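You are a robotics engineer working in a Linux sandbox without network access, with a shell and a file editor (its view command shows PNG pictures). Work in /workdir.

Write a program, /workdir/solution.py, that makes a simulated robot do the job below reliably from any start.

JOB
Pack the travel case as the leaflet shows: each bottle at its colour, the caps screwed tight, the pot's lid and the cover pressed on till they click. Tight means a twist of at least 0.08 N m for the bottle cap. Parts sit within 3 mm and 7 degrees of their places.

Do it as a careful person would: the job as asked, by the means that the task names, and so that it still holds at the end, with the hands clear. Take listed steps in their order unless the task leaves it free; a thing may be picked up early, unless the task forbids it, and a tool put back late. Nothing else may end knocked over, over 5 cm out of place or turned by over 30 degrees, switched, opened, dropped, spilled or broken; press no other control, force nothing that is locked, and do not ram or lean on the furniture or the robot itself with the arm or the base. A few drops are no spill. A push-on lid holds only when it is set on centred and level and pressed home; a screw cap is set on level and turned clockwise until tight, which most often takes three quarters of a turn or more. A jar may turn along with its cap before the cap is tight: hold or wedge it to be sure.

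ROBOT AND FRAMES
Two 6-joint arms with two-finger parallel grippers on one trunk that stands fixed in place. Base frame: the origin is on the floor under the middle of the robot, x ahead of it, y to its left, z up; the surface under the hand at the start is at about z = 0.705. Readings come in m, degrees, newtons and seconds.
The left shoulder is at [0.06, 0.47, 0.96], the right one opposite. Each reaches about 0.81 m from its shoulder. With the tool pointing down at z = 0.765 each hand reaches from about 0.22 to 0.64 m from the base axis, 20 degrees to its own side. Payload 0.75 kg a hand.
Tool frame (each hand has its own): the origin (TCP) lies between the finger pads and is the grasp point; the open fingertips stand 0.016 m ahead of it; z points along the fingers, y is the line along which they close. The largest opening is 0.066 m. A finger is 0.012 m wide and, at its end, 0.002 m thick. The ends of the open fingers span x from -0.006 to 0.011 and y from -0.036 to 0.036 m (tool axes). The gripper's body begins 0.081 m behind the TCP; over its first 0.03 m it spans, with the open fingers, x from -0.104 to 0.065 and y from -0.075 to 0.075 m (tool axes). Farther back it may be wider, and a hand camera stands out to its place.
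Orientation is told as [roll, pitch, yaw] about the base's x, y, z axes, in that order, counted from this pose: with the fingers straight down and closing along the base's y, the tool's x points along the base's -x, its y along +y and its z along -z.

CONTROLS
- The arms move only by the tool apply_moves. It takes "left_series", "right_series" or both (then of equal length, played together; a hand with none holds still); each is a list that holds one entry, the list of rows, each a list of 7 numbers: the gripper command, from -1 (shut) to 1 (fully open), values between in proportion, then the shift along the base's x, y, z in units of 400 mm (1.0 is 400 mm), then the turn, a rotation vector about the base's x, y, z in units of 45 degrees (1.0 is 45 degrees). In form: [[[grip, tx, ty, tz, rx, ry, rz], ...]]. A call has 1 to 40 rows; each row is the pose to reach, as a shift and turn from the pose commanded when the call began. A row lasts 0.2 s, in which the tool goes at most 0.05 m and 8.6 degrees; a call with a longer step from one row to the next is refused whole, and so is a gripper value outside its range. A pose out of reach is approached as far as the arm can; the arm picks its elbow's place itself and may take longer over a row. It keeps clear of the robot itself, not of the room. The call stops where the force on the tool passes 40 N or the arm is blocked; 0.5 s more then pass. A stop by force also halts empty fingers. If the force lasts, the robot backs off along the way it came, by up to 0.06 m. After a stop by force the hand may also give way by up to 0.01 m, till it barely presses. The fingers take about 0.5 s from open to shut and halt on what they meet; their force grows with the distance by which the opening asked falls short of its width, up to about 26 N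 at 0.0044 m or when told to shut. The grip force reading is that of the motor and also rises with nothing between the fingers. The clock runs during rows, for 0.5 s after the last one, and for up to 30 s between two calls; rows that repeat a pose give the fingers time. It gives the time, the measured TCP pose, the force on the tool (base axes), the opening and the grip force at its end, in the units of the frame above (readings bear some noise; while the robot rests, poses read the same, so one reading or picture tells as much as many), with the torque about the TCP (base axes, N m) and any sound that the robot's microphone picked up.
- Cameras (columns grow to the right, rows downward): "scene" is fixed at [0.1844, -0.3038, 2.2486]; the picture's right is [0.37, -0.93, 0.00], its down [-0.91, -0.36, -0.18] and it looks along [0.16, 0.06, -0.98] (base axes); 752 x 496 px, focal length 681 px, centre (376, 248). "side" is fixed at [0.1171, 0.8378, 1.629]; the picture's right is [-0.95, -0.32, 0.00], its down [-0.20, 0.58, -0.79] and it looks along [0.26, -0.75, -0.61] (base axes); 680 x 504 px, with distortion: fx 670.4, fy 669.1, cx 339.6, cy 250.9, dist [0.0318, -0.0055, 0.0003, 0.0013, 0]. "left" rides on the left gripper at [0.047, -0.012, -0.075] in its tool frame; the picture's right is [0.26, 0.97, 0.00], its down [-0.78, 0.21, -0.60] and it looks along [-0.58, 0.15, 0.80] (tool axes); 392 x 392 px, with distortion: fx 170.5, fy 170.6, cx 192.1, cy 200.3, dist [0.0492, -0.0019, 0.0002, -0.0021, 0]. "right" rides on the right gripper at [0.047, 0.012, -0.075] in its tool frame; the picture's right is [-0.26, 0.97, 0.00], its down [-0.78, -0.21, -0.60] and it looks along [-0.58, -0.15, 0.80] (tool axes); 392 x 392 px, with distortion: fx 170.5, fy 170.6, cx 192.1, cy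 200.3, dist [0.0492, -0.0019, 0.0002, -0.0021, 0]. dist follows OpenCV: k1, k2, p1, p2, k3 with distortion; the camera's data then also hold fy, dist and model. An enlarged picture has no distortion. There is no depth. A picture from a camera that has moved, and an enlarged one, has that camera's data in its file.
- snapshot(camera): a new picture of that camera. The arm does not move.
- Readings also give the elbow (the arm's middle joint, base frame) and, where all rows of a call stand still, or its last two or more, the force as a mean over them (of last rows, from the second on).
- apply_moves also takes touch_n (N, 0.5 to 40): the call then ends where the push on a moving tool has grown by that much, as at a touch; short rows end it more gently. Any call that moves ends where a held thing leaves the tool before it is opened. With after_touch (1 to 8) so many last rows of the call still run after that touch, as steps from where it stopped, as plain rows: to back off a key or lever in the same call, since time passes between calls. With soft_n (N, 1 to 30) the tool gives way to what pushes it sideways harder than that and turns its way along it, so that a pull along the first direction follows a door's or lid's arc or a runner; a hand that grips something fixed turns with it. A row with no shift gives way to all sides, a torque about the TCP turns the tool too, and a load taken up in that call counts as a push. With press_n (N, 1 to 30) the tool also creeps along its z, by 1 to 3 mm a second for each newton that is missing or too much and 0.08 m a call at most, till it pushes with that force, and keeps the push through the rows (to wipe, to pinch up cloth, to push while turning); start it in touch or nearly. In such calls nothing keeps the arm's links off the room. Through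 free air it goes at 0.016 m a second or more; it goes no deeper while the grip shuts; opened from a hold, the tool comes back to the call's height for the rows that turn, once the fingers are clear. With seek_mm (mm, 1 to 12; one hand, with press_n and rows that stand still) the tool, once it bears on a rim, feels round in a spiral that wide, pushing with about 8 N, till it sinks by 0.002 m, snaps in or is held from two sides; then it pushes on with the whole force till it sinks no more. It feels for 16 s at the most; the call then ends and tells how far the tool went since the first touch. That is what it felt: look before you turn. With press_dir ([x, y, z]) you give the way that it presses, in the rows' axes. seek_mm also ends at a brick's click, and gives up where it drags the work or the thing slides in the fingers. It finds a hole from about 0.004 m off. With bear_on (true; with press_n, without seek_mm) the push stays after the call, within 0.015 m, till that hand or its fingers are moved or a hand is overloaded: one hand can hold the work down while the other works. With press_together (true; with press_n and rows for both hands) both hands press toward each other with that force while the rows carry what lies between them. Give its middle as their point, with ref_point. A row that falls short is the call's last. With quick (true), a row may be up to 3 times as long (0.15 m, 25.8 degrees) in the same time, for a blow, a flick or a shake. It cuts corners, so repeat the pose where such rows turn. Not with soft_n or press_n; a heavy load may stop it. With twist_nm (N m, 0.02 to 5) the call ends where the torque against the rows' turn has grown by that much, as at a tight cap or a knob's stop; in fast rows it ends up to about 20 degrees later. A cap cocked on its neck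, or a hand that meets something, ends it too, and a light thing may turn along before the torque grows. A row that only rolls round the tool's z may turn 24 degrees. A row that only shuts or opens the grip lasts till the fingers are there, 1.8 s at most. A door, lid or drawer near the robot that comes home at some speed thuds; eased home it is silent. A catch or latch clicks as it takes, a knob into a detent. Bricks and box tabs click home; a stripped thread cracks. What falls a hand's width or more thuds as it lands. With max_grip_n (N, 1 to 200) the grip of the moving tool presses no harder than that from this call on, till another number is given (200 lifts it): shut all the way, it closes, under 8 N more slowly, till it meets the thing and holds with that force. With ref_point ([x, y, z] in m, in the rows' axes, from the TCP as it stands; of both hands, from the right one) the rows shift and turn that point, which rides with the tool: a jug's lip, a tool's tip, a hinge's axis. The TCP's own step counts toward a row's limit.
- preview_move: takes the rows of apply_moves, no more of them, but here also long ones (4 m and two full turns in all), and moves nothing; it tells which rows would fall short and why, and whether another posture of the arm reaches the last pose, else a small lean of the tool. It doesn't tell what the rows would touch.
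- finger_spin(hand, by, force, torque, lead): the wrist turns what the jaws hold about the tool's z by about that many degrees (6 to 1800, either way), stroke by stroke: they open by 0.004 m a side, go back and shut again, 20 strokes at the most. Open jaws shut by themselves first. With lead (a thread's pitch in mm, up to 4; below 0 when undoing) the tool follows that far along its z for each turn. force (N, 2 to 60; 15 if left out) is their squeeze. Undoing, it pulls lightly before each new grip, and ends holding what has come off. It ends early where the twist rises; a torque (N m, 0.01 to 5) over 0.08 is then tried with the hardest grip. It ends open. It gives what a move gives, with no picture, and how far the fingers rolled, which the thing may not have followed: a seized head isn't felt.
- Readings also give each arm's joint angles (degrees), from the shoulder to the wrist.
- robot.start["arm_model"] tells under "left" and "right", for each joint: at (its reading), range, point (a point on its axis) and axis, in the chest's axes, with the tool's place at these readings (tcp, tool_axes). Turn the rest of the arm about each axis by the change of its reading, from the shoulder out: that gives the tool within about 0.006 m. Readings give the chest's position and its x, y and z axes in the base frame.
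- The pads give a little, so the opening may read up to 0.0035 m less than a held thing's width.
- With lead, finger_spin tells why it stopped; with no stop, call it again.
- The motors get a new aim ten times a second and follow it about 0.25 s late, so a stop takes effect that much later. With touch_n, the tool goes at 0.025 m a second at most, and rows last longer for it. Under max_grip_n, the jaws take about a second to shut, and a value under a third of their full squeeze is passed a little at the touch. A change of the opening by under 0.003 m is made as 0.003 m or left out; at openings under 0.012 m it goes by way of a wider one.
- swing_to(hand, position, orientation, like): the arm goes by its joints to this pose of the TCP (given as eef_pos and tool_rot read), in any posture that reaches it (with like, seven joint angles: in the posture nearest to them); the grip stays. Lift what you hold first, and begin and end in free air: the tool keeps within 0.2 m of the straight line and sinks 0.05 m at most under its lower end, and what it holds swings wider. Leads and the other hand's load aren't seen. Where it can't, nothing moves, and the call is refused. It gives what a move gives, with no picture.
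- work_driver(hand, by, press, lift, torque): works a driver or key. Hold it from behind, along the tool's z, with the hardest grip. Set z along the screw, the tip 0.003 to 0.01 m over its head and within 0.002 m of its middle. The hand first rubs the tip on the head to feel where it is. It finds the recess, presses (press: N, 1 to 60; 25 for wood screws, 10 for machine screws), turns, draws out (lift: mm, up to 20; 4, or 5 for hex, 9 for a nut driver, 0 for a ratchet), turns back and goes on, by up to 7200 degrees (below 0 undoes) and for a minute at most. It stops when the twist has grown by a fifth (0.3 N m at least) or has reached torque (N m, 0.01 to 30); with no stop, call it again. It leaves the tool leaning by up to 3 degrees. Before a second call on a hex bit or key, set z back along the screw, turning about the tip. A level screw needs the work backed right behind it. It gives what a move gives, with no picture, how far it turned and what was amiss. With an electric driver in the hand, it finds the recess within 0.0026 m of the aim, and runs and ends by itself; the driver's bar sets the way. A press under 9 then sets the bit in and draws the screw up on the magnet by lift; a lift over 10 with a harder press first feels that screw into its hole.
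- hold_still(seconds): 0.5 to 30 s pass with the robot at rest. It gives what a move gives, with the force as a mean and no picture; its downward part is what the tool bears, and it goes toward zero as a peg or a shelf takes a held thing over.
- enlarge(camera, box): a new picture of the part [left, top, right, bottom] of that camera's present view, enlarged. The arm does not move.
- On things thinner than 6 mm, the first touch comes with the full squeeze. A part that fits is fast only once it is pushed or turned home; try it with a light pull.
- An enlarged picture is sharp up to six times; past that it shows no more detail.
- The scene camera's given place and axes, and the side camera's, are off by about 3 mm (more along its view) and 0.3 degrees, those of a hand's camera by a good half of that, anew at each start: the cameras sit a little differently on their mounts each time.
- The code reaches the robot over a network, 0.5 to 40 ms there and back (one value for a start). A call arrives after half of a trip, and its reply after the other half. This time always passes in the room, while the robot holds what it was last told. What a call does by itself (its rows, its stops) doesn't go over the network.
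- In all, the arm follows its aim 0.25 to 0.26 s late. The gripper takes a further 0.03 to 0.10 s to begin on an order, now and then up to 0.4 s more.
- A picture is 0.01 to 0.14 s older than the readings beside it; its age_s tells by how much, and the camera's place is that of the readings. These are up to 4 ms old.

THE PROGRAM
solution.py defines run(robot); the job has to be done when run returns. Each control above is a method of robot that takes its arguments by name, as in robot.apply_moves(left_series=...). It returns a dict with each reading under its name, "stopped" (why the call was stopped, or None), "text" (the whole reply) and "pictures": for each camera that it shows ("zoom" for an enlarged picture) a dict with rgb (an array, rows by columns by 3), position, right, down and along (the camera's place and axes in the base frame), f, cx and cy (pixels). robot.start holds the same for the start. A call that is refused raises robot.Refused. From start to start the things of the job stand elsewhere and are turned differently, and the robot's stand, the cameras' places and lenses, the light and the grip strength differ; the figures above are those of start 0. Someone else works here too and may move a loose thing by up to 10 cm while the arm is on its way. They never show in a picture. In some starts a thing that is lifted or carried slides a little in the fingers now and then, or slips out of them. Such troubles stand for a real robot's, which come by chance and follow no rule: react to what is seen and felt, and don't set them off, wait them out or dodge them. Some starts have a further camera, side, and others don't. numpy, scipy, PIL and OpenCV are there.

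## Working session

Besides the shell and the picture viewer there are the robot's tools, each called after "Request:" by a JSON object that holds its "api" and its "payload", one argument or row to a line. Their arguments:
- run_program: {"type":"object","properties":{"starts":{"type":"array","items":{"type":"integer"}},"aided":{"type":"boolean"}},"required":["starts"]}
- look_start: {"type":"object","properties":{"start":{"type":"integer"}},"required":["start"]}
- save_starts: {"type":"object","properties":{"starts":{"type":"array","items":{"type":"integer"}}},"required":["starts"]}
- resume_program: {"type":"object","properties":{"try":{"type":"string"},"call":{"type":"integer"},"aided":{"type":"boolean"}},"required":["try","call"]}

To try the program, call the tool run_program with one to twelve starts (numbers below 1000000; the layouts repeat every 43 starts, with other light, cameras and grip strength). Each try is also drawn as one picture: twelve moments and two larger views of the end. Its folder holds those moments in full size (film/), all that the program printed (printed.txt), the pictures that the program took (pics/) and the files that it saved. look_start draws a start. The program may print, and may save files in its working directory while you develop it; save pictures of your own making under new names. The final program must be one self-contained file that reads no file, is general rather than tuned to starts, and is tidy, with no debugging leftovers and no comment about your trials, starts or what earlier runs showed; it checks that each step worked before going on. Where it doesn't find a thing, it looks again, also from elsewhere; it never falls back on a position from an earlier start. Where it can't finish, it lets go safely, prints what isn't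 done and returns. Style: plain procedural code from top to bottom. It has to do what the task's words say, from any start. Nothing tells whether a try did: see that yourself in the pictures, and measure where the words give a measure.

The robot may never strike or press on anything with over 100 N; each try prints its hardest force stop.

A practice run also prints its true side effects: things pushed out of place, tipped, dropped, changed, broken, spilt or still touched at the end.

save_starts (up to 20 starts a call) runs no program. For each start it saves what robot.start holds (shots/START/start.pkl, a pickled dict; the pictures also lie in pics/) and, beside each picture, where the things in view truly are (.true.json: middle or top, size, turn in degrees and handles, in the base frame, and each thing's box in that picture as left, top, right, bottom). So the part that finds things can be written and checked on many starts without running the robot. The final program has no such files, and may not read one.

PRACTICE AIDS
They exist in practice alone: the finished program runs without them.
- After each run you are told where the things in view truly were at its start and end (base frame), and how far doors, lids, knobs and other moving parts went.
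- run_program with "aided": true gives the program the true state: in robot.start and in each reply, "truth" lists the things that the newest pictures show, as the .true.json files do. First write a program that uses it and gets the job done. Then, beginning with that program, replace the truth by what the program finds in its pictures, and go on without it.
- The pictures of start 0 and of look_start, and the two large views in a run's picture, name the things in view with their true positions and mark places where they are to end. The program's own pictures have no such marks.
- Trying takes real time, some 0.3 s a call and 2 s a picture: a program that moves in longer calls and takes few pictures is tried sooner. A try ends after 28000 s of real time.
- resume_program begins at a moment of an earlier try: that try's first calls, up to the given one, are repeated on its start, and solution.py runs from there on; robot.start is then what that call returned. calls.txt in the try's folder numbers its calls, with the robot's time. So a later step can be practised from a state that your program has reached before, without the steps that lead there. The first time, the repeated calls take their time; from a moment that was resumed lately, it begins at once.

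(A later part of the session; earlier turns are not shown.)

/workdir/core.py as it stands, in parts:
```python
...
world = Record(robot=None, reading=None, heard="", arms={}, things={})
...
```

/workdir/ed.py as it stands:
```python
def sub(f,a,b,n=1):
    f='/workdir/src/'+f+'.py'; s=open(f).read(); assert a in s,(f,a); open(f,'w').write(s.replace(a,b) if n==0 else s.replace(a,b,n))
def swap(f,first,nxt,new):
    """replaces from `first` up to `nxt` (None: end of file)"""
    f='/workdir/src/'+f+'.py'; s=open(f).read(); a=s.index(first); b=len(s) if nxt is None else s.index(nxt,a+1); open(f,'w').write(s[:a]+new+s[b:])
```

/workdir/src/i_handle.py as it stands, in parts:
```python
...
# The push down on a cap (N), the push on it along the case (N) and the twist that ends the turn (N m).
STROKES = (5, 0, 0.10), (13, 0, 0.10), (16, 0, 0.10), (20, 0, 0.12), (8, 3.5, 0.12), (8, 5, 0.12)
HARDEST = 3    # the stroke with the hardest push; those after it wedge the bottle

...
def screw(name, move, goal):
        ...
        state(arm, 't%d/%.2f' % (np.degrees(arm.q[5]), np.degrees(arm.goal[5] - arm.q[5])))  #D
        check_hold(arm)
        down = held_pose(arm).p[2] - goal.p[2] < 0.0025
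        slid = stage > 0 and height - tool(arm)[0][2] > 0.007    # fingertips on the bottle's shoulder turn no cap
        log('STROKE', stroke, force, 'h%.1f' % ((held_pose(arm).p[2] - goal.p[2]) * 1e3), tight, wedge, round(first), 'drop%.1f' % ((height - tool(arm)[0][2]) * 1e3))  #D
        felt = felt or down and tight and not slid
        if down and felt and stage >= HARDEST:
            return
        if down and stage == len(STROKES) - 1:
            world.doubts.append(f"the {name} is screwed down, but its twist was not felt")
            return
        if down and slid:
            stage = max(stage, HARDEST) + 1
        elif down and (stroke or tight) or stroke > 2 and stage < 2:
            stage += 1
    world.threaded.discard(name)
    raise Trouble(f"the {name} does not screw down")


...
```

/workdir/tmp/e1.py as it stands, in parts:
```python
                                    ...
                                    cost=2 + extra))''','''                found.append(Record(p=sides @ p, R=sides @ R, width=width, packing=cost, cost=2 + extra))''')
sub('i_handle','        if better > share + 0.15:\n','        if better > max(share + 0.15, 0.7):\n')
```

```bash
cd /workdir && cat src/a_arm.py src/b_shapes.py
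```

```text
"""Packs the travel case: bottles, caps, pot, lid, soap and cover, in the leaflet's order."""
from types import SimpleNamespace as Record

import cv2
import numpy as np
from scipy.spatial import ConvexHull
from scipy.spatial.transform import Rotation

# ---------------------------------------------------------------- arm model

UP = np.array([0.0, 0.0, 1.0])
DOWN = np.diag([-1.0, 1.0, -1.0])
FLANGE = np.array([[0, 0, 1.0], [0, 1, 0], [-1, 0, 0]])
UPPER, UPPER_BEND = np.hypot(0.05955, 0.3), np.arctan2(0.05955, 0.3)
FORE, HAND = 0.3, 0.1997
LOW = np.radians([-170, -100, 24, -173, 10, -173])
HIGH = np.radians([170, 69.5, 170, 173, 122, 173])
SLACK = np.radians([0.11, 1.1, 0.33, 0.03, 0.1, 0.14])    # how far friction lets a joint trail
STIFFNESS = np.array([43.0, 265, 227, 11, 37, 11])          # N m per radian
FULL_OPEN = 0.066
PINCH = np.array([0.0, 0.0, 0.011])    # where the fingers hold a thing, in the tool's frame

world = Record(robot=None, reading=None, heard="", arms={}, things={})


class Trouble(Exception):
    """A step did not work out."""


def turn(vector):
    return Rotation.from_rotvec(vector).as_matrix()


def about(axis, angle):
    c, s = np.cos(angle), np.sin(angle)
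    i, j = (axis + 1) % 3, (axis + 2) % 3
    R = np.eye(3)
    R[i, i], R[i, j], R[j, i], R[j, j] = c, -s, s, c
    return R


def turn_between(R0, R1):
    return Rotation.from_matrix(R1 @ R0.T).as_rotvec()


def norm(vector):
    return np.linalg.norm(vector, axis=-1)


def chain(arm, q):
    """Tool position, tool axes, Jacobian and joint places of the ideal arm."""
    A = about(2, q[0])
    B = A @ about(1, q[1] + q[2] - np.pi / 2)
    C = B @ about(0, q[3])
    D = C @ about(1, q[4])
    R = D @ about(0, q[5]) @ FLANGE
    elbow = arm.shoulder + A @ about(1, q[1] + UPPER_BEND)[:, 2] * UPPER
    wrist = elbow + FORE * B[:, 0]
    p = wrist + HAND * R[:, 2]
    axes = np.array([UP, A[:, 1], A[:, 1], B[:, 0], C[:, 1], D[:, 0]])
    places = np.array([arm.shoulder, arm.shoulder, elbow, wrist, wrist, wrist])
    return p, R, np.hstack([np.cross(axes, p - places), axes]).T, places


def tool(arm, q=None):
    """The true pose of the tool at these joint readings (default: the present ones)."""
    p, R = chain(arm, (arm.q if q is None else q) + arm.error[:6])[:2]
    return p + arm.error[6:], R


def solve(arm, p, R):
    """The joint readings that give these true tool poses; nan where one is out of reach."""
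    x, y, z = np.moveaxis(p - arm.error[6:] - HAND * R[..., 2] - arm.shoulder, -1, 0)
    bend = np.arccos(np.clip((x * x + y * y + z * z - UPPER ** 2 - FORE ** 2) / (2 * UPPER * FORE), -1, 1))
    lean = np.arctan2(np.hypot(x, y), z) - np.arctan2(FORE * np.sin(bend), UPPER + FORE * np.cos(bend))
    waist = np.arctan2(y, x)
    c, s = np.cos(waist)[..., None], np.sin(waist)[..., None]
    outward, sideways = c * R[..., 0, :] + s * R[..., 1, :], c * R[..., 1, :] - s * R[..., 0, :]
    c, s = np.cos(lean + bend)[..., None], np.sin(lean + bend)[..., None]
    along, below = s * outward + c * R[..., 2, :], c * outward - s * R[..., 2, :]
    q = np.stack([waist, lean - UPPER_BEND, bend + UPPER_BEND, np.arctan2(sideways[..., 2], below[..., 2]),
                  np.arccos(np.clip(along[..., 2], -1, 1)), np.arctan2(along[..., 1], -along[..., 0])], -1)
    q -= arm.error[:6]
    return np.where(((q > LOW) & (q < HIGH)).all(-1, keepdims=True), q, np.nan)


def joints(arm, p, R):
    q = solve(arm, p, R)
    return None if np.isnan(q[0]) else q


def line(arm, start, end, gap=0.01):
    """Joint readings along the straight way between two tool poses, or None."""
    spin = turn_between(start[1], end[1])
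    count = int(max(norm(end[0] - start[0]) / gap, norm(spin) / 0.1)) + 1
    way = [joints(arm, start[0] + (end[0] - start[0]) * s, turn(spin * s) @ start[1])
           for s in np.arange(count + 1) / count]
    if any(q is None for q in way) or abs(np.diff(way, axis=0)).max() > 0.6:
        return None
    return way[1:]


# ---------------------------------------------------------------- moving

def take_reading(reading):
    """Keeps a reply; the coarse joint angles are sharpened with the finer tool position."""
    world.reading = reading
    world.heard += str(reading.get("heard") or "")
    for arm in world.arms.values():
        q = np.radians(np.delete(reading[arm.name + "_joint angles"], 2)) * arm.signs
        p, _, J, _ = chain(arm, q)
        J = J[:3]
        arm.q = q + J.T @ np.linalg.solve(J @ J.T + 0.004 * np.eye(3), reading[arm.name + "_eef_pos"] - p)
        arm.width = reading[arm.name + "_width"]
    return reading


def command_for(arm, q):
    """The joint command under which the arm rests at q: it makes up for sag, friction and push."""
    sag = np.radians([0, -0.8, 0.2, 0, -0.4, 0] + np.sin(q[1] + UPPER_BEND) * np.array([0, -0.85, -0.95, 0, 0.6, 0]))
    return q + sag + SLACK * arm.slack + arm.trim + arm.push


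def play(arm, commands, pace=0.04, rest=0, **options):
    """Sends joint commands as rows. False if the robot stopped them or the arm fell short of them."""
    steps = [arm.command]
    for q in commands:
        (p0, R0), (p1, R1) = chain(arm, steps[-1])[:2], chain(arm, q)[:2]
        spin = max(norm(turn_between(R0, R1)), abs(q - steps[-1]).max())
        steps += list(np.linspace(steps[-1], q, int(1.15 * max(norm(p1 - p0) / pace, spin / 0.15)) + 2)[1:])
    steps += steps[-1:] * rest
    grip = 2 * arm.opening / FULL_OPEN - 1
    for first in range(0, len(steps) - 1, 40):
        batch = steps[first:first + 41]
        (p0, R0), *poses = [chain(arm, q)[:2] for q in batch]
        rows = [[grip, *((p - p0) / 0.4), *(np.degrees(turn_between(R0, R)) / 45)] for p, R in poses]
        take_reading(world.robot.apply_moves(**{arm.name + "_series": [np.array(rows).tolist()]}, **options))
        arm.command = batch[-1]
        if world.reading["stopped"] or abs(arm.command - arm.push - arm.q).max() > 0.17:
            log('HALT', len(rows), np.degrees(arm.command), np.degrees(arm.q), [l[:300] for l in world.reading['text'].split('\n') if not l.startswith(('left', 'right', 'chest', 'time')) or 'short' in l]) if 'torque grew' not in str(world.reading['stopped']) else 0  #D
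            lose_track(arm)
            return False
    return True


def lose_track(arm):
    """After the robot has changed the command by itself, takes it to be where the arm rests."""
    arm.slack, arm.trim, arm.push = np.zeros((3, 6))
    arm.goal, arm.command, arm.tracked = arm.q, command_for(arm, arm.q), False


def regain_track(arm):
    """In free air, sets the command to a known pose close by."""
    if not arm.tracked:
        p, R = chain(arm, arm.command)[:2]
        take_reading(world.robot.swing_to(
            hand=arm.name, position=p.tolist(), like=list(world.reading[arm.name + "_joint angles"]),
            orientation=Rotation.from_matrix(R @ DOWN).as_euler("xyz", degrees=True).tolist()))
        arm.trim, arm.tracked = np.zeros(6), True


def follow(arm, way, **options):
    """Leads the joints through a list of readings, taking up each joint's slack as it turns round."""
    commands = []
    for q in way:
        before = arm.slack
        arm.slack = np.where(abs(q - arm.goal) > 5e-4, np.sign(q - arm.goal), before)
        if not commands and arm.slack[1] != before[1]:
            commands.append(command_for(arm, arm.goal))
        arm.goal = q
        commands.append(command_for(arm, q))
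    return play(arm, commands, **options)


def miss(arm):
    """By how much the tool misses its goal: shift and turn."""
    (p, R), (p1, R1) = tool(arm), tool(arm, arm.goal)
    return np.r_[p1 - p, turn_between(R, R1)]


def settle(arm, across=0.0006, height=0.0015, tilt=0.012, tries=10):
    """Corrects the arm, by the wrist where that will do, till its fingertips or what they hold are at the goal."""
    point = arm.hold[0] if arm.held else PINCH
    weight = 1 / np.array([across, across, height, tilt, tilt, tilt])
    for _ in range(tries):
        error, (_, R, J, _) = miss(arm), chain(arm, arm.q)
        error[:3] += np.cross(error[3:], R @ point)
        J[:3] += np.cross(J[3:].T, R @ point).T
        if norm(error[:2]) < across and abs(error[2]) < height and norm(error[3:]) < tilt:
            return
        J, error = J * weight[:, None], error * weight
        step = np.linalg.solve(J.T @ J + np.diag([150.0, 300, 100, 50, 50, 50]) ** 2, J.T @ error)
        wanted = abs(step) > np.radians([0.05, 0.08, 0.12, 0.1, 0.1, 0.2])
        arm.slack = np.where(wanted, np.sign(step), arm.slack)
        arm.trim = arm.trim + 0.85 * step
        play(arm, [command_for(arm, arm.goal)])


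def set_opening(arm, opening, **options):
    arm.opening = float(np.clip(opening, 0, FULL_OPEN))
    play(arm, [arm.command], rest=3, **options)


def set_push(arm, force, seconds=1.0):
    """Loads the soft joints so that a tool in touch pushes with this force and keeps its tilt."""
    arm.push = chain(arm, arm.q)[2][:3].T @ force / STIFFNESS
    return play(arm, list(np.linspace(arm.command, command_for(arm, arm.goal), int(seconds / 0.2) + 1)[1:]))

# ---------------------------------------------------------------- shapes
# A thing is a pose (origin: middle of its foot) and a few convex pieces.

TABLE_Z, BOARD_Z, CASE_TOP = 0.705, 0.711, 0.030


def ring(radius, z, count=32):
    angle = np.arange(count) * 2 * np.pi / count
    return np.c_[radius * np.cos(angle), radius * np.sin(angle), np.full(count, z)]


def plate(x0, x1, y0, y1, z):
    return np.array([[x0, y0, z], [x1, y0, z], [x1, y1, z], [x0, y1, z]])


def piece(*sections):
    corners = np.unique(np.vstack(sections), axis=0)
    hull = ConvexHull(corners)
    return Record(corners=corners, faces=corners[hull.simplices], planes=np.unique(hull.equations.round(7), axis=0))


def skin(pieces, gap):
    """Points about `gap` apart on the surface of the pieces."""
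    points = []
    for face in np.vstack([part.faces for part in pieces]):
        n = int(norm(face - np.roll(face, 1, 0)).max() / gap * 1.5) + 1
        points += [np.array([i, j, n - i - j]) @ face / n for i in range(n + 1) for j in range(n + 1 - i)]
    corners = np.vstack([part.corners for part in pieces])
    points = np.vstack([corners, points])
    keep = np.unique((points / gap).round(), axis=0, return_index=True)[1]
    return points[np.union1d(keep, np.arange(len(corners)))]


def block(half_x, half_y, z0, z1, bevel=0.0):
    return piece(*(plate(x - half_x, half_x - x, y - half_y, half_y - y, height)
                   for x, y, z in bevel * (1 - np.eye(3)) for height in (z0 + z, z1 - z)))


def drum(*profile):
    return piece(*(ring(radius, z) for radius, z in profile))


SHEET = np.array([[x, y, z] for x in (-0.21, 0.21) for y, z in ((-0.0965, 0), (0.0565, 0.265))])
SHAPES = {
    "board": [block(0.26, 0.16, -0.006, 0)],
    "case": [block(0.104, 0.028, 0, 0.018, 0.0006), block(0.1005, 0.0242, 0.014, CASE_TOP, 0.0006)],
    "bottle": [drum((0.015, 0), (0.016, 0.001), (0.016, 0.0607), (0.0122, 0.066)),
               drum((0.0084, 0.066), (0.0084, 0.0755), (0.0076, 0.078))],
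    "cap": [drum((0.0126, 0), (0.0126, 0.017), (0.0116, 0.018))],
    "pot": [drum((0.017, 0), (0.019, 0.002), (0.019, 0.028)), drum((0.016, 0.028), (0.016, 0.034), (0.0146, 0.036))],
    "lid": [drum((0.019, 0), (0.019, 0.0123), (0.0183, 0.013))],
    "soap": [block(0.011, 0.018, 0, 0.056, 0.0013)],
    "cover": [piece(plate(-0.104, 0.104, -0.028, 0.028, 0), block(0.104, 0.028, 0, 0.0823, 0.002).corners),
              block(0.025, 0.007, 0.082, 0.096, 0.002)],
    "leaflet": [piece(SHEET, plate(-0.21, 0.21, -0.0965, 0.0965, 0))],
    "deck": [block(0.17, 0.62, -0.07, 0)],
}
PLACES = {"pink": -0.079, "yellow": -0.041, "green": -0.003, "orange": 0.039, "purple": 0.080}

# The finger on the +y side with its inner face at y = 0: blade and mount.
FINGER = [piece(plate(-0.0018, 0.008, 0, 0.0019, 0.016), plate(-0.023, 0.0206, 0.0057, 0.0277, -0.045)),
          piece(plate(-0.023, 0.021, 0.005, 0.028, -0.043), plate(-0.026, 0.03, 0.002, 0.04, -0.056),
                plate(-0.026, 0.03, 0.002, 0.04, -0.081))]
# The gripper's rail, the bracket on either side of it and the wrist.
PALM = [piece(*(plate(-0.03, 0.035, -0.075, 0.075, z) for z in (-0.081, -0.108))),
        piece(*(plate(0.03, 0.066, -0.035, 0.035, z) for z in (-0.072, -0.112))),
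        piece(plate(-0.062, -0.06, -0.024, 0.024, -0.112), plate(-0.106, -0.102, -0.024, 0.024, -0.094),
              plate(-0.12, -0.03, -0.027, 0.027, -0.14)),
        block(0.032, 0.036, -0.23, -0.108)]
FINGER_SKIN, PALM_SKIN = np.vstack([skin(FINGER[:1], 0.006), skin(FINGER[1:], 0.015)]), skin(PALM, 0.018)
SKINS = {kind: skin(SHAPES[kind], 0.012) for kind in SHAPES if kind not in ("board", "leaflet", "deck")}


def new_thing(kind, colour, p, R):
    return Record(kind=kind, colour=colour, p=np.array(p, float), R=R, pieces=SHAPES[kind], packed=False)


def moved(thing, p, R):
    return Record(**{**vars(thing), "p": p, "R": R})


def fingers(p, R, width):
    """The two fingers of a tool at this pose, as things."""
    return [Record(kind="finger", colour="dark", p=p + side * R[:, 1] * width / 2, R=R * [1, side, 1], pieces=FINGER)
            for side in (1, -1)]


def placed(thing, points):
    return points @ thing.R.T + thing.p


def corners_of(thing, margin=0.0):
    corners = np.vstack([part.corners for part in thing.pieces])
    low, high = corners.min(0) - margin, corners.max(0) + margin
    return placed(thing, np.vstack([plate(low[0], high[0], low[1], high[1], z) for z in (low[2], high[2])]))


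def middle(thing):
    return corners_of(thing).mean(0)


def distance(thing, points):
    """How far the points lie outside the thing (below zero: inside)."""
    local = (points - thing.p) @ thing.R
    return np.min([(local @ part.planes[:, :3].T + part.planes[:, 3]).max(-1) for part in thing.pieces], axis=0)


def hides(thing, eye, points, margin):
    """Which points the thing, grown by the margin, hides from the eye."""
    start, rays = (eye - thing.p) @ thing.R, (points - eye) @ thing.R
    hidden = np.zeros(len(points), bool)
    for part in thing.pieces:
        rate = rays @ part.planes[:, :3].T
        crossing = (margin - part.planes[:, 3] - part.planes[:, :3] @ start) / (rate + 1e-12)
        enter = np.where(rate < 0, crossing, 0).max(1)
        hidden |= (enter < np.where(rate >= 0, crossing, 9).min(1)) & (enter < 1)
    return hidden



# ---------------------------------------------------------------- the map

KIT = {"case": ("case", "blue"), "cover": ("cover", "clear"), "pink bottle": ("bottle", "pink"),
       "yellow bottle": ("bottle", "yellow"), "green bottle": ("bottle", "green"), "soap": ("soap", "purple"),
       "lid": ("lid", "orange"), "pot": ("pot", "white"),
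       "pink cap": ("cap", "white"), "yellow cap": ("cap", "white"), "green cap": ("cap", "white")}
STEPS = [["pink bottle", "yellow bottle", "green bottle"], ["pink cap", "yellow cap", "green cap"],
         ["pot"], ["lid"], ["soap"], ["cover"]]
HOSTS = {"pink cap": "pink bottle", "yellow cap": "yellow bottle", "green cap": "green bottle", "lid": "pot"}
THREAD = 0.006    # how far a cap goes down as it is screwed on
# Over the board: the foot of a packed thing, where it first meets its place, and where it waits above it.
SEAT = {"bottle": 0.006, "cap": 0.072, "pot": 0.018, "lid": 0.046, "soap": 0.010, "cover": 0.018}
MOUTH = {"bottle": CASE_TOP, "cap": 0.084, "pot": CASE_TOP, "lid": 0.054, "soap": CASE_TOP, "cover": CASE_TOP}
HOVER = {"bottle": 0.055, "cap": 0.129, "pot": 0.055, "lid": 0.105, "soap": 0.055, "cover": 0.102}


def seat(name, case=None):
    """The thing of this name as it sits in the packed case."""
    case, (kind, colour) = case or world.things["case"], KIT[name]
    x = {"pot": PLACES["orange"], "cover": 0}.get(kind, PLACES.get(name.split()[0], PLACES.get(colour)))
    return new_thing(kind, colour, placed(case, np.array([x, 0, SEAT[kind]])), case.R)


def packed(name):
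    return Record(**{**vars(seat(name)), "packed": True})


def contents(thing):
    """What is packed in the thing, if it is the case."""
    return [seat(name, thing) for name, other in world.things.items() if other.packed and thing.kind == "case"]


def others_than(*things):
    """The map without these things and their contents."""
    case = any(thing and thing.kind == "case" for thing in things)
    return [t for t in world.things.values() if all(t is not thing for thing in things) and not (case and t.packed)]


def enter(name, thing):
    """Puts a thing on the map; what is packed goes along with the case."""
    world.things[name] = thing
    for other, content in list(world.things.items()) if name == "case" else ():
        if content.packed:
            world.things[other] = packed(other)
```

```bash
cd /workdir; cat tang.py; cat lg.sh; ls runs | tail -30
```

```text
import json,sys,re,numpy as np
for run in sys.argv[1:]:
    L=open(f'runs/{run}/log.txt').read().split('\n'); last=None; out=run
    def rel(n,col):
        t=json.load(open(f'runs/{run}/t%03d.json'%n))
        b=[x for x in t if x['name']==col+' travel bottle']
        if not b: return None
        b=b[0]; c=min((x for x in t if x['name']=='bottle cap'),key=lambda x:np.linalg.norm(np.array(x['centre'])-b['centre']-np.array([0,0,.04])))
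        return c['yaw']-b['yaw'],b['yaw'],np.array(b['centre'][:2])*1e3
    for l in L:
        m=re.fullmatch(r'\s+\[(\d+)\]',l)
        if m: last=int(m[1])
        m=re.match(r' push .*Fz(-?\d+) Mz(\S+)',l)
        if m: f0,m0=int(m[1]),float(m[2])
        m=re.match(r' t(-?\d+)/(-?[\d.]+) .*Fz(-?\d+) Mz(\S+)',l)
        if m: q6,lag,f1,m1=int(m[1]),float(m[2]),int(m[3]),float(m[4])
        if l.startswith('HEIGHT') and ' cap' in l: col=l.split()[1]; prev=rel(last,col); tot=0; out+='\n  '+col[:2]
        if l.startswith('STROKE'):
            r=rel(last,col)
            if r and prev:
                d=(prev[0]-r[0]+20)%360-20; tot+=d
                if int(l.split()[1])>=2: out+=' | %sN %.0f b%.0f F%d/%d M%.2f lag%.1f%s'%(l.split()[2],tot,(prev[1]-r[1]+20)%360-20,f0,f1,m1,lag,' T%d'%q6 if 'True' in l else '')
            prev=r
    print(out)
#!/bin/bash
# lg.sh RUN_startS [pattern]: compact log
P=${2:-"held|look|SLID|search|HEIGHT|MOVE|STROKE|TROUBLE|SURVEY|survey|put back|^left|^right"}
python3 - "$1" "$P" <<'F'
import sys,re
L=open('/workdir/runs/%s/log.txt'%sys.argv[1]).read().split('\n')
for i,l in enumerate(L):
    if re.search(sys.argv[2],l):
        n=next((m.strip() for m in L[i+1:i+3] if re.fullmatch(r'\s+\[\d+\]',m)),'') if re.match('held|look|SLID|SURVEY',l) else ''
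        print(re.sub(r' +',' ',l).replace('[ ','[').replace(' ]',']').replace('np.float64','')[:130],n)
F
039_start102
039_start103
039_start104
039_start105
039_start92
039_start93
039_start95
039_start96
039_start98
039_start99
040_start103
041_start103
042_start103
043_start103
044_start103
045_start104
046_start104
047_start104
048_start106
048_start107
048_start108
048_start109
048_start110
048_start111
048_start112
048_start113
048_start114
048_start115
048_start117
048_start118
```

```bash
cd /workdir && for d in runs/048_*; do echo "== $d"; grep -hE '^STROKE' $d/log.txt | awk '{printf "%s/%s/%s/%s/%s/%s  ", $2,$3,$4,substr($5,1,1),$6,$8} $2==0{ }END{print ""}' | sed 's/  0\//\n   0\//g'; done
```

```text
== runs/048_start106
0/5/h4.5/F/0/drop2.0  1/5/h2.1/F/0/drop2.9  2/13/h-0.2/F/0/drop4.6  3/16/h-0.4/F/0/drop3.0  4/20/h0.7/F/0/drop6.7  5/8/h0.3/F/3.5/drop1.6  6/8/h1.0/T/5/drop0.2
   0/5/h4.1/F/0/drop2.3  1/5/h1.7/F/0/drop2.7  2/13/h-0.3/F/0/drop3.1  3/16/h-0.7/F/0/drop2.1  4/20/h-1.8/F/0/drop5.1  5/8/h0.3/T/3.5/drop0.3
   0/5/h3.6/F/0/drop2.4  1/5/h1.0/F/0/drop3.2  2/13/h-0.6/F/0/drop2.6  3/16/h-1.5/F/0/drop4.4  4/20/h-1.3/F/0/drop3.7  5/8/h-0.6/F/3.5/drop1.2  6/8/h1.0/T/5/drop0.9  
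== runs/048_start107
0/5/h3.6/F/0/drop2.4  1/5/h1.1/F/0/drop4.7  2/13/h-0.5/F/0/drop3.3  3/16/h-0.1/T/0/drop1.3  4/20/h-0.7/T/0/drop5.5
   0/5/h3.3/F/0/drop2.5  1/5/h1.0/F/0/drop3.8  2/13/h-0.5/T/0/drop2.8  3/16/h-0.4/T/0/drop1.2  4/20/h-1.0/T/0/drop2.8
   0/5/h3.8/F/0/drop2.8  1/5/h1.4/F/0/drop2.8  2/13/h-0.2/F/0/drop2.7  3/16/h-0.4/F/0/drop5.7  4/20/h0.6/T/0/drop6.5  
== runs/048_start108
0/5/h3.5/F/0/drop2.2  1/5/h1.1/F/0/drop4.3  2/13/h-0.7/F/0/drop4.6  3/16/h0.0/T/0/drop0.7  4/20/h-2.0/F/0/drop5.4
   0/5/h4.0/F/0/drop1.8  1/5/h1.3/F/0/drop3.0  2/13/h-0.1/T/0/drop1.9  3/16/h-0.5/T/0/drop0.8  4/20/h-0.1/T/0/drop1.2
   0/5/h3.3/F/0/drop1.8  1/5/h1.1/F/0/drop3.8  2/13/h-0.9/F/0/drop2.3  3/16/h-0.9/T/0/drop0.9  4/20/h-2.1/T/0/drop4.6  
== runs/048_start109
0/5/h4.1/F/0/drop2.4  1/5/h1.6/F/0/drop2.5  2/13/h0.3/F/0/drop2.2  3/16/h0.5/T/0/drop0.8  4/20/h1.0/T/0/drop3.5
   0/5/h4.1/F/0/drop1.8  1/5/h1.7/F/0/drop4.2  2/13/h-0.4/F/0/drop2.3  3/16/h-0.3/T/0/drop0.2  4/20/h-0.7/T/0/drop3.7
   0/5/h3.6/F/0/drop2.3  1/5/h1.5/F/0/drop3.0  2/13/h-0.3/T/0/drop2.2  3/16/h-0.1/T/0/drop0.5  4/20/h-0.6/T/0/drop4.1  
== runs/048_start110
0/5/h2.9/F/0/drop3.2  1/5/h1.6/F/0/drop4.5  2/13/h-0.3/T/0/drop5.0  3/16/h-0.4/T/0/drop2.9  4/20/h0.6/T/0/drop5.5
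   0/5/h4.5/F/0/drop2.1  1/5/h2.4/F/0/drop3.5  2/13/h0.7/T/0/drop4.2  3/16/h-0.8/F/0/drop4.8  4/20/h0.1/T/0/drop6.8
   0/5/h3.7/F/0/drop2.3  1/5/h1.5/F/0/drop3.3  2/13/h-0.0/T/0/drop2.5  3/16/h-1.0/T/0/drop4.3  4/20/h-0.3/T/0/drop0.9  
== runs/048_start111
0/5/h3.5/F/0/drop3.1  1/5/h1.8/F/0/drop2.2  2/13/h-0.7/F/0/drop6.1  3/16/h-0.1/T/0/drop2.9  4/20/h0.6/T/0/drop5.0
   0/5/h3.7/F/0/drop2.8  1/5/h1.6/F/0/drop2.4  2/13/h0.1/F/0/drop6.8  3/16/h0.2/F/0/drop7.7  4/8/h0.9/T/3.5/drop1.6
   0/5/h3.7/F/0/drop4.1  1/5/h2.0/F/0/drop3.0  2/13/h0.3/F/0/drop4.5  3/16/h0.9/F/0/drop9.8  4/8/h2.4/T/3.5/drop2.5  
== runs/048_start112
0/5/h3.2/F/0/drop2.4  1/5/h0.8/F/0/drop3.3  2/13/h-0.8/F/0/drop2.5  3/16/h-1.2/F/0/drop2.8  4/20/h-0.8/F/0/drop6.4  5/8/h-0.1/F/3.5/drop1.0  6/8/h0.7/T/5/drop1.5
   0/5/h4.5/F/0/drop1.5  1/5/h2.2/F/0/drop3.3  2/13/h-0.3/F/0/drop2.8  3/16/h-0.9/F/0/drop3.8  4/20/h-1.1/F/0/drop3.1  5/8/h0.4/F/3.5/drop0.9  6/8/h0.3/F/5/drop1.9
   0/5/h4.0/F/0/drop1.7  1/5/h1.8/F/0/drop2.7  2/13/h-0.5/F/0/drop2.7  3/16/h-1.1/F/0/drop3.8  4/20/h-1.2/F/0/drop3.9  5/8/h0.0/F/3.5/drop1.0  6/8/h0.9/F/5/drop1.4  
== runs/048_start113
0/5/h3.2/F/0/drop3.1  1/5/h0.5/F/0/drop2.7  2/13/h-0.9/T/0/drop2.1  3/16/h-0.9/T/0/drop1.0  4/20/h-0.8/T/0/drop3.1
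   0/5/h3.3/F/0/drop2.8  1/5/h0.8/F/0/drop5.6  2/13/h-0.9/F/0/drop2.6  3/16/h-0.7/T/0/drop1.0  4/20/h-0.7/F/0/drop7.4
   0/5/h4.1/F/0/drop1.9  1/5/h2.0/F/0/drop3.4  2/13/h-0.2/F/0/drop3.0  3/16/h-0.4/T/0/drop2.5  4/20/h-0.6/F/0/drop3.7  
== runs/048_start114
0/5/h2.9/F/0/drop2.3  1/5/h0.6/F/0/drop3.1  2/13/h-1.3/F/0/drop2.1  3/16/h-1.5/F/0/drop1.6  4/20/h-1.8/F/0/drop2.7  5/8/h-1.2/T/3.5/drop0.7
   0/5/h2.4/F/0/drop2.9  1/5/h0.5/F/0/drop3.2  2/13/h-1.3/F/0/drop2.5  3/16/h-1.2/F/0/drop1.4  4/20/h-0.7/T/0/drop0.5
   0/5/h3.1/F/0/drop2.3  1/5/h0.7/F/0/drop3.5  2/13/h-0.6/F/0/drop2.5  3/16/h-0.5/T/0/drop0.7  4/20/h-0.7/T/0/drop2.7  
== runs/048_start115
0/5/h3.3/F/0/drop5.7  1/5/h0.9/F/0/drop4.0  2/13/h0.3/F/0/drop7.3  3/8/h0.1/T/3.5/drop2.5
   0/5/h3.8/F/0/drop2.7  1/5/h1.8/F/0/drop3.4  2/13/h-0.6/F/0/drop5.5  3/16/h0.2/F/0/drop7.9  4/8/h0.2/F/3.5/drop3.2  5/8/h0.9/F/5/drop3.3
   0/5/h4.3/F/0/drop2.6  1/5/h1.6/F/0/drop3.3  2/13/h0.0/F/0/drop5.9  3/16/h0.2/T/0/drop7.7  4/8/h-0.0/F/3.5/drop4.4  5/8/h0.5/T/5/drop3.2  
== runs/048_start117
0/5/h3.7/F/0/drop2.6  1/5/h1.5/F/0/drop3.3  2/13/h0.4/T/0/drop1.9  3/16/h0.2/T/0/drop0.5  4/20/h-0.2/T/0/drop2.8
   0/5/h4.3/F/0/drop2.0  1/5/h2.3/F/0/drop2.8  2/13/h0.8/F/0/drop2.3  3/16/h0.5/T/0/drop0.4  4/20/h-0.1/T/0/drop2.9
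   0/5/h3.2/F/0/drop2.0  1/5/h1.0/F/0/drop3.4  2/13/h-0.4/T/0/drop3.2  3/16/h-0.6/T/0/drop1.0  4/20/h-2.0/T/0/drop4.4  
== runs/048_start118
0/5/h3.4/F/0/drop2.3  1/5/h0.7/F/0/drop3.3  2/13/h-0.4/T/0/drop2.1  3/16/h-0.9/T/0/drop1.1  4/20/h-1.0/T/0/drop0.7
   0/5/h3.0/F/0/drop2.6  1/5/h0.7/F/0/drop2.7  2/13/h-0.6/T/0/drop1.4  3/16/h-0.9/T/0/drop1.0  4/20/h-1.0/T/0/drop1.1
   0/5/h3.2/F/0/drop2.4  1/5/h1.2/F/0/drop3.2  2/13/h-0.3/F/0/drop3.9  3/16/h-0.1/T/0/drop0.5  4/20/h-0.5/T/0/drop1.0  
```

```bash
cd /workdir && cp -r src bak/c15 && python3 - <<'F'
from ed import *
sub('i_handle','''STROKES = (5, 0, 0.10), (13, 0, 0.10), (16, 0, 0.10), (20, 0, 0.12), (8, 3.5, 0.12), (8, 5, 0.12)
HARDEST = 3    # the stroke with the hardest push; those after it wedge the bottle''',
'''STROKES = (5, 0, 0.10), (13, 0, 0.10), (16, 0, 0.10), (20, 0, 0.12), (9, 4, 0.12)
HARDEST, WEDGING = 3, 4    # the stroke with the hardest push, and the one for fingers that slide under such a push''')
sub('i_handle','''        if down and stage == len(STROKES) - 1:
            world.doubts.append(f"the {name} is screwed down, but its twist was not felt")
            return
        if down and slid:
            stage = max(stage, HARDEST) + 1
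''','''        if down and (stage == WEDGING or stage == HARDEST and not slid):
            world.doubts.append(f"the {name} is screwed down, but its twist was not felt")
            return
        if down and slid:
            stage = WEDGING
''')
F
sed -n '/^def screw/,/^def put_back/p' src/i_handle.py; cat src/e_route.py | sed -n '1,174p'
```

```text
def screw(name, move, goal):
    """Runs the cap down, then tightens it under pushes that brake the bottle or wedge it in its socket."""
    arm, stage, felt = move.arm, 0, False
    for stroke in range(11):
        force, wedge, twist = STROKES[stage]
        first, last = roll_along(arm, goal.R[:, 0]) + np.array([-30, 45]) if wedge else (-150, 145)
        if name in world.threaded or abs(arm.hold[0][0]) > 0.002 or abs(arm.hold[1][0, 2]) > 0.05:
            regrip(move, first)
        height = tool(arm)[0][2]
        ease(arm)
        rise(arm, -0.002, 0.004)
        set_push(arm, wedge * goal.R[:, 0] - force * UP, 0.6)
        state(arm, 'push')  #D
        tight = not roll_to(arm, last, twist_nm=twist)
        world.threaded.add(name)
        state(arm, 't%d/%.2f' % (np.degrees(arm.q[5]), np.degrees(arm.goal[5] - arm.q[5])))  #D
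        check_hold(arm)
        down = held_pose(arm).p[2] - goal.p[2] < 0.0025
        slid = stage > 0 and height - tool(arm)[0][2] > 0.007    # fingertips on the bottle's shoulder turn no cap
        log('STROKE', stroke, force, 'h%.1f' % ((held_pose(arm).p[2] - goal.p[2]) * 1e3), tight, wedge, round(first), 'drop%.1f' % ((height - tool(arm)[0][2]) * 1e3))  #D
        felt = felt or down and tight and not slid
        if down and felt and stage >= HARDEST:
            return
        if down and (stage == WEDGING or stage == HARDEST and not slid):
            world.doubts.append(f"the {name} is screwed down, but its twist was not felt")
            return
        if down and slid:
            stage = WEDGING
        elif down and (stroke or tight) or stroke > 2 and stage < 2:
            stage += 1
    world.threaded.discard(name)
    raise Trouble(f"the {name} does not screw down")


def check_packed(arm, name):
    """Looks whether the thing has stayed in its place. If not, it comes off the map with what it is fastened to."""
    for way in (0, 0.03):
        if way:
            draw_back(arm, way)
        case, share = look_at(arm, "case", 0.005)
        if share > 0.45:
            enter("case", case)
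        found, share = look_at(arm, name, 0.004)
        if share > (0.8 if name == "soap" else 0.45) and norm((found.p - world.things[name].p) * [1, 1, 0.6]) < 0.0045:
            return
    if name == "cover":
        world.doubts.append("the cover clicked, but was not seen well afterwards")
        return
    world.things.pop(name)
    world.things.pop(HOSTS.get(name), None)
    raise Trouble(f"the {name} has not stayed in its place")


def pack(name, move):
    """Puts the held thing into its place and makes it fast."""
    arm, kind = move.arm, KIT[name][0]
    world.heard = ""
    goal = seat(name) if name in world.threaded else insert(name, move)
    save_state('inserted ' + name)  #D
    if kind == "cap":
        screw(name, move, goal)
    elif kind in ("lid", "cover"):
        press_home(arm)
    world.fastened |= {name} & set(HOSTS)
    for other in [name] + [other for other in world.fastened if HOSTS[other] == name]:
        enter(other, packed(other))
    let_go(arm, goal)
    check_packed(arm, name)


def put_back(name, arm):

# ---------------------------------------------------------------- keeping clear

LEVERS = np.array([0.75, 0.75, 0.5, 0.25, 0.25, 0.12])    # m of the hand's way for a radian of each joint


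def hand_points(arm, q, width):
    """Points on the surface of the hand and along the underside of the forearm."""
    p, R = tool(arm, q)
    blade = FINGER_SKIN + [0, width / 2, 0]
    places = chain(arm, q)[3]
    forearm = np.linspace(places[2], places[3], 10) - 0.04 * UP
    return np.vstack([np.vstack([blade, blade * [1, -1, 1], PALM_SKIN]) @ R.T + p, forearm])


def clearance(points, obstacles, floor=True):
    """The least room round the points, up to 0.04 m. The table and the board may be neared a little more."""
    room = min(0.04, points[:, 2].min() - TABLE_Z + 0.004) if floor else 0.04
    for thing in obstacles:
        if thing.kind == "board" and not floor:
            continue
        corners = corners_of(thing, 0.04)
        near = points[((points > corners.min(0)) & (points < corners.max(0))).all(1)]
        if len(near):
            room = min(room, distance(thing, near).min() + {"board": 0.004, "leaflet": -0.006}.get(thing.kind, 0))
    return room


def hand_room(arm, q, width, obstacles):
    """The room round the hand. The robot shuns its own deck by a margin, and goes by the plain readings for that."""
    points = hand_points(arm, q, width)
    room = clearance(points, obstacles)
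    if points[:-10, 0].min() < 0.25:
        as_read = hand_points(arm, q - arm.error[:6], width) - arm.error[6:]
        room = min(room, distance(world.things["deck"], as_read).min() - 0.011)
    return room


def held_pose(arm, q=None):
    p, R = tool(arm, q)
    return moved(arm.held, p + R @ arm.hold[0], R @ arm.hold[1])


def room_at(arm, q):
    """The room round the hand and round what it holds. Away from the board, flat things may lie about."""
    others = others_than(arm.held)
    room = hand_room(arm, q, arm.width, others)
    if not arm.held:
        return room
    points = placed(held_pose(arm, q), SKINS[arm.held.kind])
    return min(room, clearance(points, others), *(points[~over_board(points, -0.05), 2] - TABLE_Z - 0.02))


def joint_steps(q0, q1):
    return list(np.linspace(q0, q1, int(abs(q1 - q0).max() / 0.12) + 2)[1:])


def is_free(arm, q0, q1, needed):
    """Whether there is this much room all along the straight way in the joints."""
    length, done = norm((q1 - q0) * LEVERS) + 1e-9, 0
    while done < length:
        room = room_at(arm, q0 + (q1 - q0) * done / length)
        if room < needed:
            return False
        done += max(0.7 * room, 0.006)
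    return room_at(arm, q1) >= needed


def way_up(arm, q, height):
    """A free way from these joint readings up to a height, or None. Where it must, the hand also draws in or back."""
    p, R = tool(arm, q)
    if height <= p[2] + 1e-6:
        return [q]
    needed = min(0.006, room_at(arm, q) - 0.001)
    inward = (arm.shoulder - p) * [1, 1, 0] / norm((arm.shoulder - p)[:2])
    for aside in (0, 0.02 * inward, 0.05 * inward, -0.04 * R[:, 2], 0.1 * inward, -0.08 * R[:, 2], [0.05, 0, 0]):
        way = line(arm, (p, R), (p + (height - p[2]) * UP + aside, R), 0.02)
        if way and all(room_at(arm, step) > needed for step in way):
            return [q] + way
    return None


def joined(stops):
    return [q for pair in zip(stops, stops[1:]) for q in joint_steps(*pair)]


def plain_way(arm, start, goal):
    """A way up, across and down, as low as there is room; or None."""
    top = max(tool(arm, start)[0][2], tool(arm, goal)[0][2])
    for needed in (0.02, 0.01):
        for height in [0, top] + [z for z in (0.82, 0.85, 0.88, 0.92, 0.97, 1.04, 1.12) if z > top]:
            up, down = (way_up(arm, q, height) or way_up(arm, q, min(height, 0.85)) for q in (start, goal))
            if not (up and down):
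                continue
            first, last = up[-1], down[-1]
            for between in ([], [np.r_[last[:3], first[3:]]], [np.r_[first[:3], last[3:]]]):
                stops = [first, *between, last]
                if all(is_free(arm, *pair, needed) for pair in zip(stops, stops[1:])):
                    return up[1:] + joined(stops) + down[-2::-1]
    return None


def winding_way(arm, start, goal):
    """A way found by growing a tree of free steps from either end till they meet; or None."""
    needed = min(0.012, room_at(arm, start) - 0.001, room_at(arm, goal) - 0.001)
    low, high = np.maximum(np.minimum(start, goal) - 0.7, LOW), np.minimum(np.maximum(start, goal) + 0.7, HIGH)
    trees, dice = ([[start]], [[goal]]), np.random.default_rng(len(world.failed))

    def grow(tree, target):
        branch = min(tree, key=lambda branch: norm((branch[-1] - target) * LEVERS))
        for q in joint_steps(branch[-1], target):
            if not is_free(arm, branch[-1], q, needed):
                break
            branch = branch + [q]
            tree.append(branch)
        return branch

    for k in range(300 if needed > 0 else 0):
        one = grow(trees[k % 2], dice.uniform(low, high))
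        other = grow(trees[1 - k % 2], one[-1])
        if norm(one[-1] - other[-1]) < 1e-6:
            way, stops = (one + other[::-1])[::-1 if k % 2 else 1], [start]
            while way:
                i = max(i for i, q in enumerate(way) if i < 2 or is_free(arm, stops[-1], q, needed))
                stops, way = stops + [way[i]], way[i + 1:]
            return joined(stops)
    return None


def travel(arm, goal):
    """Moves through free air to these joint readings."""
    if goal is None:
        raise Trouble(f"out of reach of the {arm.name} arm")
    for _ in range(3):
        regain_track(arm)
        way = plain_way(arm, arm.goal, goal) or winding_way(arm, arm.goal, goal)
        if not way:
            raise Trouble(f"no free way for the {arm.name} arm")
        way = [q for last, q in zip([arm.goal] + way, way) if abs(q - last).max() > 1e-6] or [goal]
        if abs(goal - arm.goal)[:3].max() > 0.2:
            arm.trim = np.zeros(6)
        if follow(arm, way):
            return
        if world.reading["stopped"]:
            break
    raise Trouble(f"the {arm.name} arm was stopped on its way")


def glide(arm, p, R, pace=0.012, **options):
    """Moves the tool straight to a pose."""
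    way = line(arm, tool(arm, arm.goal), (p, R), pace * 0.8)
    if way is None:
        raise Trouble(f"out of reach of the {arm.name} arm")
    return follow(arm, way, **options)


def rise(arm, height, pace=0.012):
    p, R = tool(arm, arm.goal)
    return glide(arm, p + height * UP, R, pace)


def draw_back(arm, way=0.05, steps=1):
    """Moves the tool back along its fingers, with a pause after each step."""
    p, R = tool(arm, arm.goal)
    for step in range(steps):
        glide(arm, p - way * (step + 1) / steps * R[:, 2], R)


def park(arm):
    """Draws the arm back to where it hides nothing from the fixed cameras."""
    R = about(2, 0.4 * arm.side)
    goal = joints(arm, arm.shoulder + R @ [0.25, 0, 0.19], R @ DOWN)
    if abs(goal - arm.goal).max() > 0.1:
        travel(arm, goal)
```

```bash
cd /workdir && ./lg.sh 048_start106 | sed -n '/MOVE green cap/,$p' | head -70; grep -h '^cling' runs/048_*/log.txt | awk '{print}' | sort -k4 | head -0; cat runs/048_start106/printed.txt | head -30
```

```text
MOVE green cap left False 0.025 t863 
look green cap [-1.2 0.9 -0.] [0.1 -1.3 -0.3] 0.90 [88]
held cap [-0. -0. 0.5] [0.4 -0.3 0.] 0.98 [89]
held cap [0. -0. -0.] [0.1 0.1 0.] 1.00 [90]
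SURVEY [] [92]
MOVE green cap right True 0.025 t903 
look green cap [0.4 -0.3 -0.5] [0. -0. 0.] 1.00 [93]
held cap [0.2 -0.1 -1.2] [0.7 0.3 0.] 1.00 [94]
held cap [0.1 -0. -0.1] [0. -0.1 -0.] 0.98 [95]
look case [-1.2 -0.4 -0.2] [-0. -0. 0.3] 0.79 [96]
look green bottle [1. -0.1 -0.6] [0. 0. 0.] 0.96 [97]
held cap [0.1 -0. -0.1] [-0.3 -0.1 0.] 1.00 [98]
HEIGHT green cap [0. 0. 0.] 0.0 5.9 [-0.1 -0.8] 
held cap [-0. -0. -0.] [-0.3 -0.1 -0.] 1.00 [99]
STROKE 0 5 h3.6 False 0 -150 drop2.4 
held cap [-0.3 -0.1 -0.7] [0.5 -0. 0.] 1.00 [100]
held cap [-0.3 0. -0.] [-0.7 -0.3 0.] 1.00 [101]
STROKE 1 5 h1.0 False 0 -150 drop3.2 
held cap [0.1 -0.1 -0.2] [0.4 -0.2 -0.] 1.00 [102]
held cap [-0.3 -0. -0.6] [-0.2 -0.1 -0.] 1.00 [103]
STROKE 2 13 h-0.6 False 0 -150 drop2.6 
held cap [0.3 -0.1 -0.3] [0.4 -0.1 0.] 1.00 [104]
held cap [-1.4 -0. -3.1] [0.5 0.5 -0.] 0.98 [105]
STROKE 3 16 h-1.5 False 0 -150 drop4.4 
held cap [0.6 -0.1 -1.3] [0.7 0.5 0.] 1.00 [106]
held cap [-0.4 -0.1 -2.] [-0.1 0.3 -0.] 0.97 [107]
STROKE 4 20 h-1.3 False 0 -150 drop3.7 
held cap [-0.9 -0.1 -1.4] [1.3 -0. 0.] 1.00 [108]
held cap [0. -0.2 -0.6] [2. -0.2 0.1] 1.00 [109]
STROKE 5 8 h-0.6 False 3.5 -47 drop1.2 
held cap [-1.2 -0.1 -0.9] [1.5 -0.3 0.] 1.00 [110]
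held cap [1.8 -0. -0.1] [-0.2 0.8 0.] 0.74 [111]
SLID [2.8 0. -1.6] [1.1 1.9 0.] 1.00 [111]
STROKE 6 8 h1.0 True 5 -47 drop0.9 
look case [13.1 -12.7 -0.4] [0. -0. -3.2] 0.35 [113]
look green cap [1.9 0.3 0.] [-0. 0. 0.] 0.04 [114]
look case [12.5 -12.7 -0.2] [0. -0. -3.2] 0.36 [115]
look green cap [-0.1 0. -0.] [-0. -0. 0.] 0.01 [116]
TROUBLE the green cap has not stayed in its place 
 survey case 0.70 [-22. 4.4 0.1] 
SURVEY ['green bottle'] [117]
TROUBLE no way was found to the next thing 
SURVEY ['green bottle'] [118]
TROUBLE no way was found to the next thing 
SURVEY ['green bottle'] [119]
TROUBLE no way was found to the next thing 
SURVEY ['green bottle'] [120]
TROUBLE no way was found to the next thing 
SURVEY ['green bottle'] [121]
TROUBLE no way was found to the next thing 
SURVEY ['green bottle'] [122]
TROUBLE no way was found to the next thing 
SURVEY ['green bottle'] [123]
TROUBLE no way was found to the next thing 
SURVEY ['green bottle'] [124]
TROUBLE no way was found to the next thing 
SURVEY ['green bottle'] [125]
TROUBLE no way was found to the next thing 
SURVEY ['green bottle'] [126]
TROUBLE no way was found to the next thing 
SURVEY ['green bottle'] [127]
TROUBLE no way was found to the next thing 
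SURVEY ['green bottle'] [128]
TROUBLE no way was found to the next thing 
Setback: the green cap has not stayed in its place
Setback: no way was found to the next thing
Setback: no way was found to the next thing
Setback: no way was found to the next thing
Setback: no way was found to the next thing
Setback: no way was found to the next thing
Setback: no way was found to the next thing
Setback: no way was found to the next thing
Setback: no way was found to the next thing
Setback: no way was found to the next thing
Setback: no way was found to the next thing
Setback: no way was found to the next thing
Setback: no way was found to the next thing
Not done: green bottle, green cap, pot, lid, soap, cover
```

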